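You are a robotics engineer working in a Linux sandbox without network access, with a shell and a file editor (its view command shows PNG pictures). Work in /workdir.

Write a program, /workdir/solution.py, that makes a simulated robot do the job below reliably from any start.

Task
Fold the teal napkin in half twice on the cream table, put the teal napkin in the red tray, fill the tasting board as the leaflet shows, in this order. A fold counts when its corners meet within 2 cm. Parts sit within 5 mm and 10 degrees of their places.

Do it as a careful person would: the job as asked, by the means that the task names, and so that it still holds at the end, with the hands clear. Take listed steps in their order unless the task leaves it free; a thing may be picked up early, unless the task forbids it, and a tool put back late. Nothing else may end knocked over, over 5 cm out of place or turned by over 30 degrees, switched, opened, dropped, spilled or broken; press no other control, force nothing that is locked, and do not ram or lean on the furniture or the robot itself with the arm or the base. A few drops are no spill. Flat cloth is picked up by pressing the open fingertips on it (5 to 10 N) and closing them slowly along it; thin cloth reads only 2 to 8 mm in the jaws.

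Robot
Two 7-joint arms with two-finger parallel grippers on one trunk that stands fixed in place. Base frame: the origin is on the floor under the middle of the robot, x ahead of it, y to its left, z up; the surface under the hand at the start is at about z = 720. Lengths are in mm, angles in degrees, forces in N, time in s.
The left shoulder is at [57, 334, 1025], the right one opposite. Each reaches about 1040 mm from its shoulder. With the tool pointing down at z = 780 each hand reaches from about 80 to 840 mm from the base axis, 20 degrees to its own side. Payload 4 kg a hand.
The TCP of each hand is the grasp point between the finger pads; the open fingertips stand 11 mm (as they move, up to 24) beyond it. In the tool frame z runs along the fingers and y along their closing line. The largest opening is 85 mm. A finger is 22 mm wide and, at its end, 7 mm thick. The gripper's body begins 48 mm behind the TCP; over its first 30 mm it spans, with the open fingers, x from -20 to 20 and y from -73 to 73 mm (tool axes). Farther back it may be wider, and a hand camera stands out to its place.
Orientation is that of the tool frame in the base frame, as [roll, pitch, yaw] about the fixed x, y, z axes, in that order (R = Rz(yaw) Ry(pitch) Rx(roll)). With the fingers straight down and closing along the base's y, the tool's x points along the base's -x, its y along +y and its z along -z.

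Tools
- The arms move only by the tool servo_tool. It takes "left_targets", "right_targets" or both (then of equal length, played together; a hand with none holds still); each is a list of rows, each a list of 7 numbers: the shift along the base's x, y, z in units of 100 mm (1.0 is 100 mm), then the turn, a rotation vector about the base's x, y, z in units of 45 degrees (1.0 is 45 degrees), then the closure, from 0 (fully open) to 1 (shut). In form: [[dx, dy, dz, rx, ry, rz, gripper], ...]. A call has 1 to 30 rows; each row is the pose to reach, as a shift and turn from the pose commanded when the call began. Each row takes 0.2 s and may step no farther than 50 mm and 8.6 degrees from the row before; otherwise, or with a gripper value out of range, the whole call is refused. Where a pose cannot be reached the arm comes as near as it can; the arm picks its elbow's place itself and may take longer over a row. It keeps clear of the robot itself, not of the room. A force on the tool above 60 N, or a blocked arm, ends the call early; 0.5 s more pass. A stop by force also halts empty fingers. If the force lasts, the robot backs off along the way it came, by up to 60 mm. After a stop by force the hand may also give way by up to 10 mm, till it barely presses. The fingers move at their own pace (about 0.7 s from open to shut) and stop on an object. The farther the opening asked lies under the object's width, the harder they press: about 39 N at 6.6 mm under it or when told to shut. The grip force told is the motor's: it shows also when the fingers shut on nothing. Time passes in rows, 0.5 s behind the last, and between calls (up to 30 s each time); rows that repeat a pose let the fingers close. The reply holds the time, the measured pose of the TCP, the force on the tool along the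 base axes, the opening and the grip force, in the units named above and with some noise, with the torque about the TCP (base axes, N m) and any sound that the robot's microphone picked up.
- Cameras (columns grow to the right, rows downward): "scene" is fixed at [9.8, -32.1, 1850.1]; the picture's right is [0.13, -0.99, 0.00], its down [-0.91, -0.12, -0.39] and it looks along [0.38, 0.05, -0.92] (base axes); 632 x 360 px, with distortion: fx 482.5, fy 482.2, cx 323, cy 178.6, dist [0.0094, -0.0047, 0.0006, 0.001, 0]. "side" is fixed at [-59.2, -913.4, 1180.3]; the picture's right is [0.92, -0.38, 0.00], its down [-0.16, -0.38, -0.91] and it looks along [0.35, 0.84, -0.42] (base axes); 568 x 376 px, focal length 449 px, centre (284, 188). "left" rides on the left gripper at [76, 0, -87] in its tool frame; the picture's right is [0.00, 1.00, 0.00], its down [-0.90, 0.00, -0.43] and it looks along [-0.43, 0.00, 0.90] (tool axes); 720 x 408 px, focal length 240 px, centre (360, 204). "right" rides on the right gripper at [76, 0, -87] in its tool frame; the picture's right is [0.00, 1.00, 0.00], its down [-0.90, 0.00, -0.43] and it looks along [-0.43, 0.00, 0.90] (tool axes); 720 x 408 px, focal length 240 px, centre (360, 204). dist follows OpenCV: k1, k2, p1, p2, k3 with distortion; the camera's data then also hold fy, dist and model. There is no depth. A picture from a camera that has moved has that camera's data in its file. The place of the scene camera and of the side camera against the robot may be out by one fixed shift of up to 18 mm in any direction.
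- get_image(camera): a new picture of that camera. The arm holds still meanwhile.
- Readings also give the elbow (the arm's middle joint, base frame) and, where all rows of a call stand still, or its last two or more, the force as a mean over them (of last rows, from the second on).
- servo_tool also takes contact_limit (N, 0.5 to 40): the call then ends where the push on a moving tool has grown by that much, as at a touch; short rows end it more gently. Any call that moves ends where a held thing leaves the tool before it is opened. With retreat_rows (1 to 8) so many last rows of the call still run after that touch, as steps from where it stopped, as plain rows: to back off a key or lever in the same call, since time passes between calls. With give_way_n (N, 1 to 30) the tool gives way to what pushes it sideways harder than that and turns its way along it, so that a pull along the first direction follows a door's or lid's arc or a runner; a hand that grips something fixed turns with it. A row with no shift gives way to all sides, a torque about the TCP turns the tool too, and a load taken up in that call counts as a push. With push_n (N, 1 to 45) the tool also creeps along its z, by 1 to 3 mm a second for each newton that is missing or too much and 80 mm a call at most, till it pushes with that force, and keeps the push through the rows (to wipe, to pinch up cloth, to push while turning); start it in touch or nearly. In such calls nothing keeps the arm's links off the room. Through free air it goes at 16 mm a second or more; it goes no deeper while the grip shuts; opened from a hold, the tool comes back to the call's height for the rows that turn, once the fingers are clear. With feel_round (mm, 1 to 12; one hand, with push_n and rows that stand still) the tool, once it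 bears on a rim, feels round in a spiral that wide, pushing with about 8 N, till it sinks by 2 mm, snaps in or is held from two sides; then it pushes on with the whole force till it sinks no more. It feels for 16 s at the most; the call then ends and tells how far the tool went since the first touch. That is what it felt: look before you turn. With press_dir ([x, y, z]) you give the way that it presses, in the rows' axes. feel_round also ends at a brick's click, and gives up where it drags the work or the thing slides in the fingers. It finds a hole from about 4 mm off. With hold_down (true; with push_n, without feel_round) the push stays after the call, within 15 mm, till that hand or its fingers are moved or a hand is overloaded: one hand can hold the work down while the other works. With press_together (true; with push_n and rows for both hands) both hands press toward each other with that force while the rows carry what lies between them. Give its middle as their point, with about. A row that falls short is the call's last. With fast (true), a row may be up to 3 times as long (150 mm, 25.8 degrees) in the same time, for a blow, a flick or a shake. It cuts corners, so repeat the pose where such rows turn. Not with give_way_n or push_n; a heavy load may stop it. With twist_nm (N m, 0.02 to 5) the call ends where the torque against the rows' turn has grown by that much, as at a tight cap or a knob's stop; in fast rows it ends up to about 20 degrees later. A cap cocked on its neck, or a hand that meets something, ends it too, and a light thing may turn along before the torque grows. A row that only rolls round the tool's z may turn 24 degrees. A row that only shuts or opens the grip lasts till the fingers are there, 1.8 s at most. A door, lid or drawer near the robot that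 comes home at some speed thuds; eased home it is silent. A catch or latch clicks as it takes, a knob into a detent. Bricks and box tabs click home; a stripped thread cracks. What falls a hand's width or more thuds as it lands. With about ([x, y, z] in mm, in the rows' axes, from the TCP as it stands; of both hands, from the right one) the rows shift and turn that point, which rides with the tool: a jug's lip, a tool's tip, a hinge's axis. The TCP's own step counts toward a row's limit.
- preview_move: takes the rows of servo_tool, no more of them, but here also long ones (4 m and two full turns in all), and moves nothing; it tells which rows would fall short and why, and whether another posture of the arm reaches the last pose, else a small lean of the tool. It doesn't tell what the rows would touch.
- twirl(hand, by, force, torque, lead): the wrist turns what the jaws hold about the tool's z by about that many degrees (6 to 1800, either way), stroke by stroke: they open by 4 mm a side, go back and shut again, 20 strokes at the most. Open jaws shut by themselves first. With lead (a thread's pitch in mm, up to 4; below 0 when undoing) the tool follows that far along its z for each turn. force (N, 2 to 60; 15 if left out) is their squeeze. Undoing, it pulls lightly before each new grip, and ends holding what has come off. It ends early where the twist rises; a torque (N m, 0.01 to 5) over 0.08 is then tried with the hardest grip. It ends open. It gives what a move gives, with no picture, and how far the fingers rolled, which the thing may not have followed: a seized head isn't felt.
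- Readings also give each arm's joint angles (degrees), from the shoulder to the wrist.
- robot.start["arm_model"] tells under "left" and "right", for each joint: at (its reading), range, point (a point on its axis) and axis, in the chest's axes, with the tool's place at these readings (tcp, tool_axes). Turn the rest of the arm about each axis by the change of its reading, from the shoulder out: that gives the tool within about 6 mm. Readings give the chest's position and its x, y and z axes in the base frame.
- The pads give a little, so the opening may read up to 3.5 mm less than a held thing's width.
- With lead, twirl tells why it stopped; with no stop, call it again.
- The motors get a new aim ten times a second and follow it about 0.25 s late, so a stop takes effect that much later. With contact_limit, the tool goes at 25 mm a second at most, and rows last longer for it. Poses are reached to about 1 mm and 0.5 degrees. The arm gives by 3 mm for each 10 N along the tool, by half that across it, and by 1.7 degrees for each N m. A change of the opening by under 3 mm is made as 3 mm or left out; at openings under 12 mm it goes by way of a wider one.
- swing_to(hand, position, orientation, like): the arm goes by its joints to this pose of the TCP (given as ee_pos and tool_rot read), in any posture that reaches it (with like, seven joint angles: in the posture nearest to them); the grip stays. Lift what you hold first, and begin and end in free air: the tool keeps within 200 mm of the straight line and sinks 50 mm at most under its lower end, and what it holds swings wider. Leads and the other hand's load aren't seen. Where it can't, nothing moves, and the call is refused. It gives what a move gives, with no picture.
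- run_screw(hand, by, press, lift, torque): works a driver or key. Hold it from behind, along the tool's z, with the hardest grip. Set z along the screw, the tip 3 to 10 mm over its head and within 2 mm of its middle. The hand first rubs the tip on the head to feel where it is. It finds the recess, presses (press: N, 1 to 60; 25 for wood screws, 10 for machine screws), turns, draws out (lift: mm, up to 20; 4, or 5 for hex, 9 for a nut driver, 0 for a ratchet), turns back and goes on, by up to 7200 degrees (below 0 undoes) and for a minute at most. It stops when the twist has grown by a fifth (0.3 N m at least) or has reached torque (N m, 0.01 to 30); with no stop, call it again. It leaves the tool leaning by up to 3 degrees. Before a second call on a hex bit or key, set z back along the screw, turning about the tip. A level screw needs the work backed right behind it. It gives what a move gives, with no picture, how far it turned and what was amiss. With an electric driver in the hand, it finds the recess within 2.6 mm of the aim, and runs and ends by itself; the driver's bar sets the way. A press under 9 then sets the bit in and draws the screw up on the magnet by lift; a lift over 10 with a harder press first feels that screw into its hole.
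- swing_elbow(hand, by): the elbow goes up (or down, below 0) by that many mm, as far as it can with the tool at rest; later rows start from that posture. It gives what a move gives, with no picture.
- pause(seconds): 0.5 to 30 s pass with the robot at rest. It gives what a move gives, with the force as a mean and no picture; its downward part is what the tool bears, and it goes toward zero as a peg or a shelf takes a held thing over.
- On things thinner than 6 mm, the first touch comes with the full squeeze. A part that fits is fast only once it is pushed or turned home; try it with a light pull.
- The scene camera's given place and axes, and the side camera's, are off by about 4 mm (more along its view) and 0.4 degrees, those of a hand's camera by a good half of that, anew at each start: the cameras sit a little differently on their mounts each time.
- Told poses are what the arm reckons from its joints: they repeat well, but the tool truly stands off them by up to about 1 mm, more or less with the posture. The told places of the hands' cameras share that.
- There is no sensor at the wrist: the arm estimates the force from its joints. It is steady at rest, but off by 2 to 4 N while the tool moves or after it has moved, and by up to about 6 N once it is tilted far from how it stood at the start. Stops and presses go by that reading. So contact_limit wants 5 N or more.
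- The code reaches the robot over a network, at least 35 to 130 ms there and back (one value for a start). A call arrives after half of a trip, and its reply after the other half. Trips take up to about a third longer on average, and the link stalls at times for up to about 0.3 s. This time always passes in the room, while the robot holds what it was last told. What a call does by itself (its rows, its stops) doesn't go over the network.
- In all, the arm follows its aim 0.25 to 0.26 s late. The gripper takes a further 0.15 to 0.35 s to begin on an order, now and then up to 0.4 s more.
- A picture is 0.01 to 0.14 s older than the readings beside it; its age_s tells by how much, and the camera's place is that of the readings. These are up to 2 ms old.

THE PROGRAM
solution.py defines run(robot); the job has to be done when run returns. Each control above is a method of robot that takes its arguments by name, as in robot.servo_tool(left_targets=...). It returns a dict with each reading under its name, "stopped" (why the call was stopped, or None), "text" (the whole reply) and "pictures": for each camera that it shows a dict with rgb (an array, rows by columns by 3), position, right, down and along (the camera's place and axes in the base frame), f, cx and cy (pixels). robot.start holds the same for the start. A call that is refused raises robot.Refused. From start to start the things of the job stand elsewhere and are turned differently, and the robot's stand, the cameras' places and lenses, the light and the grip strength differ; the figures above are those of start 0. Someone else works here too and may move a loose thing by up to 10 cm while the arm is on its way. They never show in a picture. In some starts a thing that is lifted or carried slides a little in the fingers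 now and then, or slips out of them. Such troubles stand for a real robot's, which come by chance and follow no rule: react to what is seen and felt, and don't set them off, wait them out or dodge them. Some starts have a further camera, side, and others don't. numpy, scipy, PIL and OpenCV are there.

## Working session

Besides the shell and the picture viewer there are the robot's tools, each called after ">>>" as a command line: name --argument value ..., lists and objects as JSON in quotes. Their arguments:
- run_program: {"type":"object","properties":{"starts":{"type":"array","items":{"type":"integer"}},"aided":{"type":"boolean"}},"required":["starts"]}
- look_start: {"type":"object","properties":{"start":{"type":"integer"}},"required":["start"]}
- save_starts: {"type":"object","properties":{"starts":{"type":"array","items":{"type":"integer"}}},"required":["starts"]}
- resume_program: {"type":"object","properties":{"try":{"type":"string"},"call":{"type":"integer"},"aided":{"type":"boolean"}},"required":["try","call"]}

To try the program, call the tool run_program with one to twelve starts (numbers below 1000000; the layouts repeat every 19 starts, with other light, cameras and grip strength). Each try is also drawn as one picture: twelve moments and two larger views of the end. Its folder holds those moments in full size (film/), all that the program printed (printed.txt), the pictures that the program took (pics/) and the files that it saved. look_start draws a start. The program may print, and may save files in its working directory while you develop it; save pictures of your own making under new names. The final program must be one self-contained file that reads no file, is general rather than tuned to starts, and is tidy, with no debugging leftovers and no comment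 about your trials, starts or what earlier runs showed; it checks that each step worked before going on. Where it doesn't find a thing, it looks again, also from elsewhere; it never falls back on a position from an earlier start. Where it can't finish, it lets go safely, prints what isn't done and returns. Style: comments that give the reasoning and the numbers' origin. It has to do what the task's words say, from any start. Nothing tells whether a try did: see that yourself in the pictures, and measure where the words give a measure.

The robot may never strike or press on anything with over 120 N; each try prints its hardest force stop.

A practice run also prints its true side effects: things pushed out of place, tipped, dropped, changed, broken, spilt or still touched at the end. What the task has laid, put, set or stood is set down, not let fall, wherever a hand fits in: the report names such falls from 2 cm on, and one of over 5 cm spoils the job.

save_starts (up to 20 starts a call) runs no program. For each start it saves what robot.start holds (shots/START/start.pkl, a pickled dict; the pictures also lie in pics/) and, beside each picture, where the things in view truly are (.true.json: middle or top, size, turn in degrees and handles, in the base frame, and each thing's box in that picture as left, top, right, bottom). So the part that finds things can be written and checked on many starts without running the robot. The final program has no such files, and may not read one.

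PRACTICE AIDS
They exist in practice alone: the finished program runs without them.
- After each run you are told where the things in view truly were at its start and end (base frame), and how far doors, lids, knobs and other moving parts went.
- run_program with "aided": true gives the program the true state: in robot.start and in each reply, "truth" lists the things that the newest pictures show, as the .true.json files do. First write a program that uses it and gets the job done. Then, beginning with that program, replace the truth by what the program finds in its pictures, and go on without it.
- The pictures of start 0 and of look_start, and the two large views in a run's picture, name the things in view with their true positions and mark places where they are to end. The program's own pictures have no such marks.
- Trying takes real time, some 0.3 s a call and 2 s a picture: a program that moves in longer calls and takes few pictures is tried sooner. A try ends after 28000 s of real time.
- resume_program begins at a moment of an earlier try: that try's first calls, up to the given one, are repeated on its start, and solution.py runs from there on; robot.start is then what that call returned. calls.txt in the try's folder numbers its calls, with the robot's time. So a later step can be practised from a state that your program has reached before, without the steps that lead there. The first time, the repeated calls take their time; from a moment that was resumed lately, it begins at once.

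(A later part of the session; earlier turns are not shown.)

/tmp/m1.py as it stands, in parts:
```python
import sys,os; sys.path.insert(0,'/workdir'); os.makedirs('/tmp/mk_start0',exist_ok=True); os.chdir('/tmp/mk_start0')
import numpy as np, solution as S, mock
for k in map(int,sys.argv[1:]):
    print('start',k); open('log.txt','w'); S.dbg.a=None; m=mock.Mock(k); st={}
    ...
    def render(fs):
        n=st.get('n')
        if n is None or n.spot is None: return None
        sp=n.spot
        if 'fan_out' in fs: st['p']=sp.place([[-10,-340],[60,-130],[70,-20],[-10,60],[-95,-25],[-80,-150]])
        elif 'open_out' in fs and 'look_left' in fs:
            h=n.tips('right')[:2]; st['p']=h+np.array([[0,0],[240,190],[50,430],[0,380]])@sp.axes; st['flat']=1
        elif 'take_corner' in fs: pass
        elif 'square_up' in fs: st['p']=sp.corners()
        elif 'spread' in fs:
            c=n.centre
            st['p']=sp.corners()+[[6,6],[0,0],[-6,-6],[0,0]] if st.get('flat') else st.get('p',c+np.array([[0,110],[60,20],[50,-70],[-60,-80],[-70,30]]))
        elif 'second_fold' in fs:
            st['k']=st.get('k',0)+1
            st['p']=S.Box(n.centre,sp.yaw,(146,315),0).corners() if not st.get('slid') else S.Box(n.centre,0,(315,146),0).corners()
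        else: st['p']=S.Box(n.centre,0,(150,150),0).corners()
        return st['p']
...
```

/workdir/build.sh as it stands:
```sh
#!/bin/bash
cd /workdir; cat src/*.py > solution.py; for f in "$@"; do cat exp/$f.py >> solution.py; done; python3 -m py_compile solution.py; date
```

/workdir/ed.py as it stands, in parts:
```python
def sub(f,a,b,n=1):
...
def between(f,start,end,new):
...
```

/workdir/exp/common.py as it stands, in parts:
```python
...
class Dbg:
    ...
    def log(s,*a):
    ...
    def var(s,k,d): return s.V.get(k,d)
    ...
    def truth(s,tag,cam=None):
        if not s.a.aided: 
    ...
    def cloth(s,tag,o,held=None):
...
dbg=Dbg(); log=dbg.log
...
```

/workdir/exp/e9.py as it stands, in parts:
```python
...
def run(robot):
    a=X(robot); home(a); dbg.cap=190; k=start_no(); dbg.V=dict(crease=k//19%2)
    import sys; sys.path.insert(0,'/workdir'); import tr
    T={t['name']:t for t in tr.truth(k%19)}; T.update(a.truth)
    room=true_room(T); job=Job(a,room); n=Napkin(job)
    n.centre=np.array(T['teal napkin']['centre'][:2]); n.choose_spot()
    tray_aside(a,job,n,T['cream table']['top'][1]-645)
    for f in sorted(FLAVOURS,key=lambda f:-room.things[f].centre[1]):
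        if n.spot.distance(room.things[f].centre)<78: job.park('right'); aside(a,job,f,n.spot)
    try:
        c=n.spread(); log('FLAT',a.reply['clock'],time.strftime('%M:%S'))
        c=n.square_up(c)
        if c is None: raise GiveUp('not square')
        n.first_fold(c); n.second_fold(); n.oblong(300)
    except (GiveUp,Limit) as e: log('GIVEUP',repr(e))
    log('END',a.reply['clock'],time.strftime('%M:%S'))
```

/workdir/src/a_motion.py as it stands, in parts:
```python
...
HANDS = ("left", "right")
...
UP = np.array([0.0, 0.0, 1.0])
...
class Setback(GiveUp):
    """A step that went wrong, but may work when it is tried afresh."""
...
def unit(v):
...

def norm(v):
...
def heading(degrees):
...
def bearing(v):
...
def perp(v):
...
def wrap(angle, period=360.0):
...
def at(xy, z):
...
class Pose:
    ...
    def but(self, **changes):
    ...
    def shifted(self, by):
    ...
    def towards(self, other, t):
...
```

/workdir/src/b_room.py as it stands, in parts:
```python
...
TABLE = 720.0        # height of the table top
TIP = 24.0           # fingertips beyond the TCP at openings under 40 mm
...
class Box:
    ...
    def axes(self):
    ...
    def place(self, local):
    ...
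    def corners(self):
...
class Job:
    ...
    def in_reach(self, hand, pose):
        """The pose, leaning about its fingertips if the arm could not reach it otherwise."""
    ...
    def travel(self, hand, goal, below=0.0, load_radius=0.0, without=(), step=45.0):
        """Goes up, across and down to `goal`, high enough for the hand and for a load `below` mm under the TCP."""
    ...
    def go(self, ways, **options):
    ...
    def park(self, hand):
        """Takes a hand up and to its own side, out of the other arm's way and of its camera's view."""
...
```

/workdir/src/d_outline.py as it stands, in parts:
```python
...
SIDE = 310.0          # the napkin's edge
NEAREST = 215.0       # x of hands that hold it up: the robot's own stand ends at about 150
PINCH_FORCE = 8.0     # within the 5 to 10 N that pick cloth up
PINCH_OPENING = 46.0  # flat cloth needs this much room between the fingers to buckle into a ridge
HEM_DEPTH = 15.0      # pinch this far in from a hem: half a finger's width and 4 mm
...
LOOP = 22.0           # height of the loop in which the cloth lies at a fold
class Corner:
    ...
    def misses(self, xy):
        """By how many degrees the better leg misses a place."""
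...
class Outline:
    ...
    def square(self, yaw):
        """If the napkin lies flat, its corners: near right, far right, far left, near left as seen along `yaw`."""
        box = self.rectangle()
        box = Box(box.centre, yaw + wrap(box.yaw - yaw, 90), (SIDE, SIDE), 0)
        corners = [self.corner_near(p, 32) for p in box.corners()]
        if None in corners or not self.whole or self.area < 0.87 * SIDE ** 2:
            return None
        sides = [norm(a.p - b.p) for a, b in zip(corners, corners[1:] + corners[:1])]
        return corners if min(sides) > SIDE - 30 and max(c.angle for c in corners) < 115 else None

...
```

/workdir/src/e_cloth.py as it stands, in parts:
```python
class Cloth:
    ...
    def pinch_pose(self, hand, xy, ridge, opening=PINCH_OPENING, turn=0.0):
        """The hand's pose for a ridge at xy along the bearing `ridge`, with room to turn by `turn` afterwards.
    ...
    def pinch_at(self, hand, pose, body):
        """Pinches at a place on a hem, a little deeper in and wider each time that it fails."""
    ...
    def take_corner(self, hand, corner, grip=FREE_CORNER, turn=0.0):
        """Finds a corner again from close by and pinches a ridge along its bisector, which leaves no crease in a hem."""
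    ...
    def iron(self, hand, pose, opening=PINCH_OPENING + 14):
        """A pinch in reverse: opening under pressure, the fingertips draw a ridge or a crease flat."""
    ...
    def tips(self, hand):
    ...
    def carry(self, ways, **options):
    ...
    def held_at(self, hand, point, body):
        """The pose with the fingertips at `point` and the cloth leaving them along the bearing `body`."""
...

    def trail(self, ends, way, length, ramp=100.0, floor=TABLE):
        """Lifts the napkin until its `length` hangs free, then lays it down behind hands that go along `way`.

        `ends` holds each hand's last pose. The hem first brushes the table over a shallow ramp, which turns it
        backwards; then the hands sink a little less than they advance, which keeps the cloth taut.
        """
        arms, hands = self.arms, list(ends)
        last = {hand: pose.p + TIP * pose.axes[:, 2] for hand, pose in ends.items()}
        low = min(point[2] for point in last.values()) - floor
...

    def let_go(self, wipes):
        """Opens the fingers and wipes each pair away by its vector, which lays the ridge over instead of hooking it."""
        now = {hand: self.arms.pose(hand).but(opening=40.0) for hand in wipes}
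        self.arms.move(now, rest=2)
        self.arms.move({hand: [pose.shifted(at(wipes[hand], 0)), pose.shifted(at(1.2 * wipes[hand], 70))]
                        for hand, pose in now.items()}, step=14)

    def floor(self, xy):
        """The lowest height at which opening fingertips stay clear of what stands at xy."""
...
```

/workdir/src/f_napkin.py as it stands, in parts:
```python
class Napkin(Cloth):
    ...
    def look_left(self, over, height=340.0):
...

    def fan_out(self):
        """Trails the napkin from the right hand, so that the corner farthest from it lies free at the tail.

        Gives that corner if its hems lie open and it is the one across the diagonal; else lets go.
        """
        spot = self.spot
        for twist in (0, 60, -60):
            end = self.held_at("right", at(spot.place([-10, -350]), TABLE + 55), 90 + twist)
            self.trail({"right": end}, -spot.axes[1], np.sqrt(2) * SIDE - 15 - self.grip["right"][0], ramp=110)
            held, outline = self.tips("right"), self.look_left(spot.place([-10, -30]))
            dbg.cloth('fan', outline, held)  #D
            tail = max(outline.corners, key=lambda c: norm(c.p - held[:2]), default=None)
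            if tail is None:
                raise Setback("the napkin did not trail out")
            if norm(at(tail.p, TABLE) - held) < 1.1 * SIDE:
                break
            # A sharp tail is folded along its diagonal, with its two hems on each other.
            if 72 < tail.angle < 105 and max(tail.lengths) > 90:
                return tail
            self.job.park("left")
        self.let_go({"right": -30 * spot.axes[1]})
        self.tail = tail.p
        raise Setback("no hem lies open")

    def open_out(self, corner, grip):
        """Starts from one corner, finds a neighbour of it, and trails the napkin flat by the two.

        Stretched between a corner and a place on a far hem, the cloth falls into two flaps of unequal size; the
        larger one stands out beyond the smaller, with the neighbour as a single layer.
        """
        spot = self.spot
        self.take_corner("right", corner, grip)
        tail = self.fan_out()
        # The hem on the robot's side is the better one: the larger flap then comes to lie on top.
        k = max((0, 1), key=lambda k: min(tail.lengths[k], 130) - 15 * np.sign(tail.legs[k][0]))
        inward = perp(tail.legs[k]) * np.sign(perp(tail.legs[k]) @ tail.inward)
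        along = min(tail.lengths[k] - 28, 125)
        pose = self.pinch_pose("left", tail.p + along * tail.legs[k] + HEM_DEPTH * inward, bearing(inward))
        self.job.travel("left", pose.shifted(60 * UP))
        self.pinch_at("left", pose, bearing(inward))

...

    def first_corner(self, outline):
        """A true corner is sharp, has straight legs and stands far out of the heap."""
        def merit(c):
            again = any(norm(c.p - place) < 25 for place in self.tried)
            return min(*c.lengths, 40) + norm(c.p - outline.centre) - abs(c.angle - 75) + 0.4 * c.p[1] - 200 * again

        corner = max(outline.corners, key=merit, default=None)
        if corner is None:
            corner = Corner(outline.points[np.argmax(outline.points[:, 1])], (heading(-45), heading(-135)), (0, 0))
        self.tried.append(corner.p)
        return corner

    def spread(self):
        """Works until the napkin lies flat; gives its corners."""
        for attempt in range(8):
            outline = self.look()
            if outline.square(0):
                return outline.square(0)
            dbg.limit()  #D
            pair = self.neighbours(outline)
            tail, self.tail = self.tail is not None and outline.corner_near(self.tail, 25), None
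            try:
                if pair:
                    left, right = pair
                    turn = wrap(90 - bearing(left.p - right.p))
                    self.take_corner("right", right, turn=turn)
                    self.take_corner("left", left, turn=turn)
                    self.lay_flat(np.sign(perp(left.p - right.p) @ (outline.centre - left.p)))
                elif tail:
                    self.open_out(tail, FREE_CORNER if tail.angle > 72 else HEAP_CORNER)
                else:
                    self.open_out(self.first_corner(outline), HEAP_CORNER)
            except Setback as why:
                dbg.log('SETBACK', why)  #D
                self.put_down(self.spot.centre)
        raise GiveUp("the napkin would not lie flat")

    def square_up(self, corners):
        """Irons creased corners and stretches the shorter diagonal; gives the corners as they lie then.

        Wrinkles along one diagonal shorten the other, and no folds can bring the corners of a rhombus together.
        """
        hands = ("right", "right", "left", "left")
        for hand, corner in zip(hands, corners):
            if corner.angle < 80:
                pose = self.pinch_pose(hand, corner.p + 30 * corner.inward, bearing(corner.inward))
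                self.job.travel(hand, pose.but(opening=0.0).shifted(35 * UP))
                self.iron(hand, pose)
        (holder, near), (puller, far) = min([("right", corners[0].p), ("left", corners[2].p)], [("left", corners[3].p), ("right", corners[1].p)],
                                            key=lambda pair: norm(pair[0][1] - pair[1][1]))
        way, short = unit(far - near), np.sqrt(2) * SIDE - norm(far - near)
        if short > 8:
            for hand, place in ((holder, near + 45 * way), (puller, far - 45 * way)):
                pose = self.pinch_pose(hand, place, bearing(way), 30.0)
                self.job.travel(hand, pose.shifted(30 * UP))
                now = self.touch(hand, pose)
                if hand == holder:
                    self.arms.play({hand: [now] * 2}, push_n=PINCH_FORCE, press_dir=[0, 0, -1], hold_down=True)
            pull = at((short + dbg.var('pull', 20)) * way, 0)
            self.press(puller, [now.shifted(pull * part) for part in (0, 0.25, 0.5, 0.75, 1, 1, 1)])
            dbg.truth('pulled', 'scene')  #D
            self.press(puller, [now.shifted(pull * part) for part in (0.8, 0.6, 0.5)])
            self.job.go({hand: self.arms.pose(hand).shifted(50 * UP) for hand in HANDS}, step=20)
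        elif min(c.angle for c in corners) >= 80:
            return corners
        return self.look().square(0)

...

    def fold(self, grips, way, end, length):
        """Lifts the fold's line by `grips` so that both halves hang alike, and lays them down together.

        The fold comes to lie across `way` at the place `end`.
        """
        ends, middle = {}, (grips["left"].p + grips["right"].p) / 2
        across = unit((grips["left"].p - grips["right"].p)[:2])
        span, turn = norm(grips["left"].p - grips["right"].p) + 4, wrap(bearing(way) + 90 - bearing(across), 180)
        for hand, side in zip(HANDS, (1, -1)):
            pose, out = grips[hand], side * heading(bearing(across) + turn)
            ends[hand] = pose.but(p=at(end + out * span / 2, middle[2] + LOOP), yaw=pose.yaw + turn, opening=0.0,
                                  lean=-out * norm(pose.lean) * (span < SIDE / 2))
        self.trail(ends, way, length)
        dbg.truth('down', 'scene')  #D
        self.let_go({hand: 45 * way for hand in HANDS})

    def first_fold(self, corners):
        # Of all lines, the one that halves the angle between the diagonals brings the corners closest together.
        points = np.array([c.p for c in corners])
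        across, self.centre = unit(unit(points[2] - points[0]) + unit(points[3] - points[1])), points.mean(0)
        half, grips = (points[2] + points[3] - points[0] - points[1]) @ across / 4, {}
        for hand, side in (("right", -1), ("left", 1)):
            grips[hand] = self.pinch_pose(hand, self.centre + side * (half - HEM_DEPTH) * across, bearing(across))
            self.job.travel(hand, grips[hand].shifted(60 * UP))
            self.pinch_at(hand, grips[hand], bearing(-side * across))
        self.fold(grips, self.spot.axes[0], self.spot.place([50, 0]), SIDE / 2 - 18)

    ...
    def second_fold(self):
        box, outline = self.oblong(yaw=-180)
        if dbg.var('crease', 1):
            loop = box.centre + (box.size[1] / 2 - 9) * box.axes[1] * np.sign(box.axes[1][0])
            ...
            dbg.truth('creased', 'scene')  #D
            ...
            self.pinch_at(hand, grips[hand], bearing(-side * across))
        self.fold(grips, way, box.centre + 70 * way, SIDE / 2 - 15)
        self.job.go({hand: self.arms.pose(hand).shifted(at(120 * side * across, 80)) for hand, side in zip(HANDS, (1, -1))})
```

```bash
cd /workdir && cat ed.py && cat > /tmp/e.py <<'E'
import sys; sys.path.insert(0,'/workdir')
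from ed import *
between('src/e_cloth.py','    def trail(self, ends','    def let_go(self','''    def over_table(self, longest, shortest, low):
        """A course for `trail` that lays cloth of a length between the two given down on the table.

        The lower end first brushes the table over a shallow ramp, which turns it backwards; then the hands sink a
        little less than they advance, which keeps the cloth taut.
        """
        run = 15 + 1.1 * (shortest - 46 - low)
        return [(run + 2 * (longest - shortest + 48), longest + 8), (run, shortest - 40), (15, low + 6), (0, low)]

    def over_edge(self, length, x, low):
        """A course for `trail` that dips the cloth beyond the table's near edge and draws it over that edge up to x.

        The table is too slippery to turn back a tip that touches down pointing forwards, but the edge always does.
        """
        edge = self.room.near_edge
        dip = x - max(edge - 40, (edge + STAND[0]) / 2)
        return [(dip, length + STAND[1] - TABLE + 20), (dip, length - 75), (x - edge - 45, 85), (15, low + 12), (0, low)]

    def trail(self, ends, way, course):
        """Lifts the napkin until it hangs free, then lays it down behind hands that go along `way`.

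        `ends` holds each hand's last pose; `course` lists how far back from there, and how high, the fingertips are.
        """
        arms, hands = self.arms, list(ends)
        last = {hand: pose.p + TIP * pose.axes[:, 2] for hand, pose in ends.items()}

        def pose(hand, point, like):
            return self.job.in_reach(hand, like.but(p=point - TIP * like.axes[:, 2]))

        def on_course(hand, back, height):
            return pose(hand, at(last[hand][:2] - back * way, max(TABLE + height, last[hand][2])), ends[hand].but(lean=upright[hand]))

        # Up over the cloth's own middle, so that it sweeps nothing; then across, two hands swinging round each other.
        upright = {hand: end.lean * (abs(unit(end.lean) @ way) < 0.5) for hand, end in ends.items()}
        now = {hand: self.tips(hand) for hand in hands}
        first = {hand: last[hand][:2] - course[0][0] * way for hand in hands}
        here, there = (np.mean([points[hand][:2] for hand in hands], axis=0) for points in (now, first))
        over, top = (here + self.centre) / 2, TABLE + course[0][1] + 20
        ways = {}
        for hand in hands:
            start, arm, final = arms.pose(hand), now[hand][:2] - here, first[hand] - there
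            ways[hand] = [start.shifted(25 * UP), pose(hand, at(over + arm, max(top, now[hand][2] + 25)), start)]
            for t in (1 / 3, 2 / 3, 1):
                side = heading(bearing(arm) + t * wrap(bearing(final) - bearing(arm))) * (norm(arm) + t * (norm(final) - norm(arm)))
                like = start.towards(ends[hand].but(lean=upright[hand]), t)
                ways[hand].append(pose(hand, at(over + t * (there - over) + side, top), like))
        self.carry({hand: poses[:1] for hand, poses in ways.items()}, step=10)
        self.carry({hand: poses[1:] for hand, poses in ways.items()}, step=30, rest=4)
        dbg.truth('hang', 'scene')  #D
        # Reach may ask for another lean halfway along a leg than at its ends.
        points = [np.array(a) + t * (np.array(b) - a) for a, b in zip(course, course[1:]) for t in (0, 0.5)]
        self.carry({hand: [on_course(hand, *point) for point in points] + [ends[hand]] for hand in hands}, step=22)
        self.centre = np.mean([point[:2] for point in last.values()], axis=0) - way * course[0][1] / 2

''')
sub('src/d_outline.py',"NEAREST = 215.0       # x of hands that hold it up: the robot's own stand ends at about 150\n","STAND = (150.0, 740.0)   # x and z of the front edge of the robot's own stand\n")
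sub('src/d_outline.py',"return corners if min(sides) > SIDE - 30 and max(c.angle for c in corners) < 115 else None","return corners if min(sides) > SIDE - 22 and max(c.angle for c in corners) < 108 else None")
between('src/f_napkin.py','    def fan_out(self):','    def first_corner(self','''    def fan_out(self):
        """Trails the napkin from the right hand, so that the corner farthest from it lies free at the tail.

        Gives that corner if its hems lie open and it is the one across the diagonal; else lets go.
        """
        spot, length = self.spot, np.sqrt(2) * SIDE - 15 - self.grip["right"][0]
        for twist in (0, 50, -50):
            if dbg.var('edge', 0):
                way, end = spot.axes[0], np.array([self.room.near_edge + 480, spot.centre[1] - 60])
                course = self.over_edge(length, end[0], 55)
            else:
                way, end, course = -spot.axes[1], spot.place([-10, -350]), self.over_table(length, length, 55)
            self.trail({"right": self.held_at("right", at(end, TABLE + 55), bearing(-way) + twist)}, way, course)
            held, outline = self.tips("right"), self.look_left(end - 330 * way)
            dbg.cloth('fan', outline, held)  #D
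            tail = max(outline.corners, key=lambda c: norm(c.p - held[:2]), default=None)
            if tail is None:
                raise Setback("the napkin did not trail out")
            if norm(at(tail.p, TABLE) - held) < 1.1 * SIDE:
                break
            # A sharp tail is folded along its diagonal, with its two hems on each other.
            if 68 < tail.angle < 110 and max(tail.lengths) > 65:
                return tail
            self.job.park("left")
        self.let_go({"right": 30 * way})
        self.tail = tail.p
        raise Setback("no hem lies open")

    def tent(self, tail, k):
        """Trails the napkin from the right hand's corner and from hem k of the corner across from it; gives the outline.

        The cloth falls into two flaps of unequal size, and the larger one stands out beyond the smaller.
        """
        spot = self.spot
        inward = perp(tail.legs[k]) * np.sign(perp(tail.legs[k]) @ tail.inward)
        along = np.clip(tail.lengths[k] - 28, 45, 100)
        pose = self.pinch_pose("left", tail.p + along * tail.legs[k] + HEM_DEPTH * inward, bearing(inward))
        self.job.travel("left", pose.shifted(60 * UP))
        self.pinch_at("left", pose, bearing(inward))

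        # The cloth between the two grips, less what the fingers cover and gather.
        inset = self.grip["right"][0] / np.sqrt(2)
        span = np.hypot(SIDE - along - PINCH_OPENING / 2 - inset, SIDE - HEM_DEPTH - 11 - inset) - 8
        near = max(self.room.near_edge + 55, 270) - spot.centre[0]
        left, right = spot.place([near, 100]), spot.place([near, 100 - span])
        dbg.log('  hem', k, np.round(tail.lengths), 'span', round(span))  #D
        skew = 30 * np.sign(perp(self.tips("right")[:2] - pose.p[:2]) @ inward)
        self.trail({"left": self.held_at("left", at(left, self.floor(left) + 12), -90 + skew),
                    "right": self.held_at("right", at(right, self.floor(right) + 12), 83)},
                   -spot.axes[0], self.over_table(0.8 * SIDE, 0.7 * SIDE, 18))
        self.let_go({"left": -15 * spot.axes[0]})
        outline = self.look_left(spot.place([near + 150, -30]))
        dbg.cloth('tent', outline, self.tips("right"))  #D
        return outline

    def open_out(self, corner, grip):
        """Starts from one corner, lays the two ends of a far hem open, and trails the napkin flat by these."""
        self.take_corner("right", corner, grip)
        tail = self.fan_out()
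        # The hem to the right, looking at the hand, is the better one: the larger flap then comes to lie on top.
        way = perp(unit(self.tips("right")[:2] - tail.p))
        k = max((0, 1), key=lambda k: min(tail.lengths[k], 130) - 15 * np.sign(tail.legs[k] @ way))
        for attempt in range(3):
            outline, held = self.tent(tail, k), self.tips("right")[:2]
            # Flaps that differ too little have their corners on each other.
            apart = tail.lengths[k] > 85
            tail = max((c for c in outline.corners if c.angle < 120), key=lambda c: norm(c.p - held), default=None)
            if tail is None or norm(tail.p - held) < 1.15 * SIDE:
                break
            k = int(tail.legs[1][0] > tail.legs[0][0])
            found = [c for c in outline.corners if abs(norm(c.p - tail.p) - SIDE + 8) < 22 and abs(c.angle - 88) < 18
                     and c.misses(tail.p) < 15 and min(c.lengths) > 50]
            if found and apart:
                self.let_go({"right": -20 * self.spot.axes[1]})
                return self.lay_flat(tail, found[0], 1)
        raise Setback("no second corner shows")

    def lay_flat(self, left, right, sign):
        """Takes the two ends of a hem and trails the napkin onto the spot: away from the robot if sign is 1."""
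        ends, turn = {}, wrap(90 - bearing(left.p - right.p))
        self.take_corner("left", left, turn=turn)
        self.take_corner("right", right, turn=turn)
        for hand, side in zip(HANDS, (1, -1)):
            # Each ridge shortens the hem between the hands by about a sixth of the opening that gathered it.
            (depth, opening), outward = self.grip[hand], np.array([sign, side])
            end = self.spot.place(outward * (SIDE / 2 - depth / np.sqrt(2) - np.array([0, opening / 6])))
            ends[hand] = self.held_at(hand, at(end, TABLE + 10), bearing(-outward))
        length = SIDE - 22
        course = self.over_edge(length, end[0], 10) if sign > 0 else self.over_table(length, length, 10)
        self.trail(ends, sign * self.spot.axes[0], course)
        dbg.truth('trailed', 'scene')  #D
        for hand, pose in ends.items():
            self.iron(hand, pose.shifted(-8 * UP))

    def neighbours(self, outline):
        """The two corners that are most surely the ends of one hem, as `lay_flat` takes them; or None."""
        pairs = []
        for a in outline.corners:
            for b in outline.corners:
                way = a.p - b.p
                faults = [abs(a.angle - 90), abs(b.angle - 90), a.misses(b.p), b.misses(a.p)]
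                if way[1] > -60 and SIDE - 50 < norm(way) < SIDE + 18 and max(faults) < 25:
                    short = sum(max(60 - length, 0) for length in a.lengths + b.lengths)
                    sign = np.sign(perp(way) @ (outline.centre - a.p))
                    cost = sum(faults) + abs(norm(way) - SIDE) + 0.3 * short + 0.2 * abs(wrap(bearing(way) - 90)) - 20 * sign
                    pairs.append((cost, a, b, sign))
        return min(pairs, key=lambda pair: pair[0])[1:] if pairs and outline.area > 0.55 * SIDE ** 2 else None

''')
between('src/f_napkin.py','                    left, right = pair','                elif tail:','''                    self.lay_flat(*pair)
''')
sub('src/f_napkin.py','self.trail(ends, way, length)','self.trail(ends, way, self.over_table(length, length, LOOP))')
sub('src/f_napkin.py','def fold(self, grips, way, end, length):','def fold(self, grips, way, end, length, stretch):')
sub('src/f_napkin.py','grips["right"].p) + 4, wrap','grips["right"].p) + stretch, wrap')
between('src/f_napkin.py','        # Of all lines, the one','        for hand, side in (("right", -1), ("left", 1)):','''        # The half that comes to lie underneath ends about 5 mm short, so it gets that much more.
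        right, left = (corners[0].p + corners[1].p) / 2, (corners[2].p + corners[3].p) / 2
        across, half, grips = unit(left - right), norm(left - right) / 2, {}
        self.centre = (left + right) / 2 + 2.5 * perp(across)
''')
sub('src/f_napkin.py','SIDE / 2 - 18)','SIDE / 2 - 18, 4)')
sub('src/f_napkin.py','SIDE / 2 - 15)',"SIDE / 2 - 15, dbg.var('stretch', 12))")
sub('src/f_napkin.py',"dbg.var('pull', 20)","15")
sub('exp/e9.py',"dbg.V=dict(crease=k//19%2)","dbg.V=dict(crease=1,edge=k//19%2,stretch=(10,20)[k%2])")
E
python3 /tmp/e.py && sed -i "s/elif 'open_out' in fs and 'look_left' in fs:/elif 'tent' in fs and 'look_left' in fs:/; s/h+np.array(\[\[0,0\],\[240,190\],\[50,430\],\[0,380\]\])/h+np.array([[0,0],[240,160],[50,400],[0,360]])/; s/if 'fan_out' in fs: st\['p'\]=sp.place(\(.*\))$/if 'fan_out' in fs:\n            P=np.array([[0,0],[70,210],[80,320],[0,400],[-85,315],[-70,190]]); st['p']=n.tips('right')[:2]+(P@[[0,1],[-1,0]] if S.dbg.var('edge',0) else P)/" m1.py && sed -i 's/for k in map(int,sys.argv\[1:\]):/for K in map(int,sys.argv[1:]):\n    k=K%19; S.start_no=lambda:K/' m1.py && ./build.sh common e9 && python3 m1.py 0 19 1 20 12 33
```

```text
def sub(f,a,b,n=1):
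    s=open(f).read(); assert a in s,(f,a); open(f,'w').write(s.replace(a,b) if n==0 else s.replace(a,b,n))
def between(f,start,end,new):
    s=open(f).read(); i=s.index(start); j=s.index(end,i) if end else len(s); open(f,'w').write(s[:i]+new+s[j:])
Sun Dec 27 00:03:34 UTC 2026
start 0
    ROOM right -12 
    ROOM right -12 tray_aside
   ['spot [ 450. -155.]', 'FLAT 135.4 03:35', 'END 274.6 03:36']
start 0
    ROOM right -12 
    ROOM right -12 tray_aside
   ['spot [ 450. -155.]', 'FLAT 138.6 03:37', 'END 277.8 03:38']
start 1
    ROOM left -4 aside
    ROOM left -3 
   ['spot [ 525. -175.]', 'FLAT 155.4 03:39', 'END 295.0 03:40']
start 1
    ROOM left -4 aside
    ROOM left -3 
   ['spot [ 525. -175.]', 'SETBACK no hand can get at the napkin there', 'SETBACK no hand can get at the napkin there', 'SETBACK no hand can get at the napkin there', 'SETBACK no hand can get at the napkin there', 'GIVEUP Limit()', 'END 237.2 03:41']
start 12
    ROOM right -12 
    ROOM right -12 tray_aside
   ['spot [450. -55.]', 'FLAT 131.8 03:42', 'END 269.8 03:43']
start 14
   ['spot [ 450. -135.]', 'FLAT 123.0 03:44', 'END 262.4 03:45']
```

```bash
cd /workdir && sed -i 's/spot.centre\[1\] - 60\])/spot.centre[1] + 30])/' src/f_napkin.py && ./build.sh common e9 && python3 m1.py 20 36 21 24 22 27
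```

```text
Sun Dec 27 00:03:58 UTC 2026
start 1
    ROOM left -4 aside
    ROOM left -3 
   ['spot [ 525. -175.]', 'FLAT 155.6 03:59', 'END 295.2 04:00']
start 17
    ROOM right -12 
    ROOM right -12 tray_aside
    ROOM left -4 aside
    ROOM left -3 
   ['spot [ 525. -170.]', 'FLAT 153.0 04:01', 'END 292.6 04:02']
start 2
    ROOM right -12 
    ROOM right -12 tray_aside
    ROOM left -4 aside
    ROOM left -3 
   ['spot [525. -65.]', 'FLAT 152.8 04:03', 'END 291.2 04:04']
start 5
    ROOM right -12 
    ROOM right -12 tray_aside
    ROOM left -4 aside
    ROOM left -3 
   ['spot [450. -70.]', 'FLAT 156.4 04:05', 'END 295.0 04:06']
start 3
    ROOM right -12 
    ROOM right -12 tray_aside
    ROOM left -4 aside
    ROOM left -3 
   ['spot [ 450. -145.]', 'FLAT 152.8 04:07', 'END 292.2 04:07']
start 8
    ROOM right -12 
    ROOM right -12 tray_aside
   ['spot [ 450. -185.]', 'FLAT 133.0 04:09', 'END 272.4 04:09']
```

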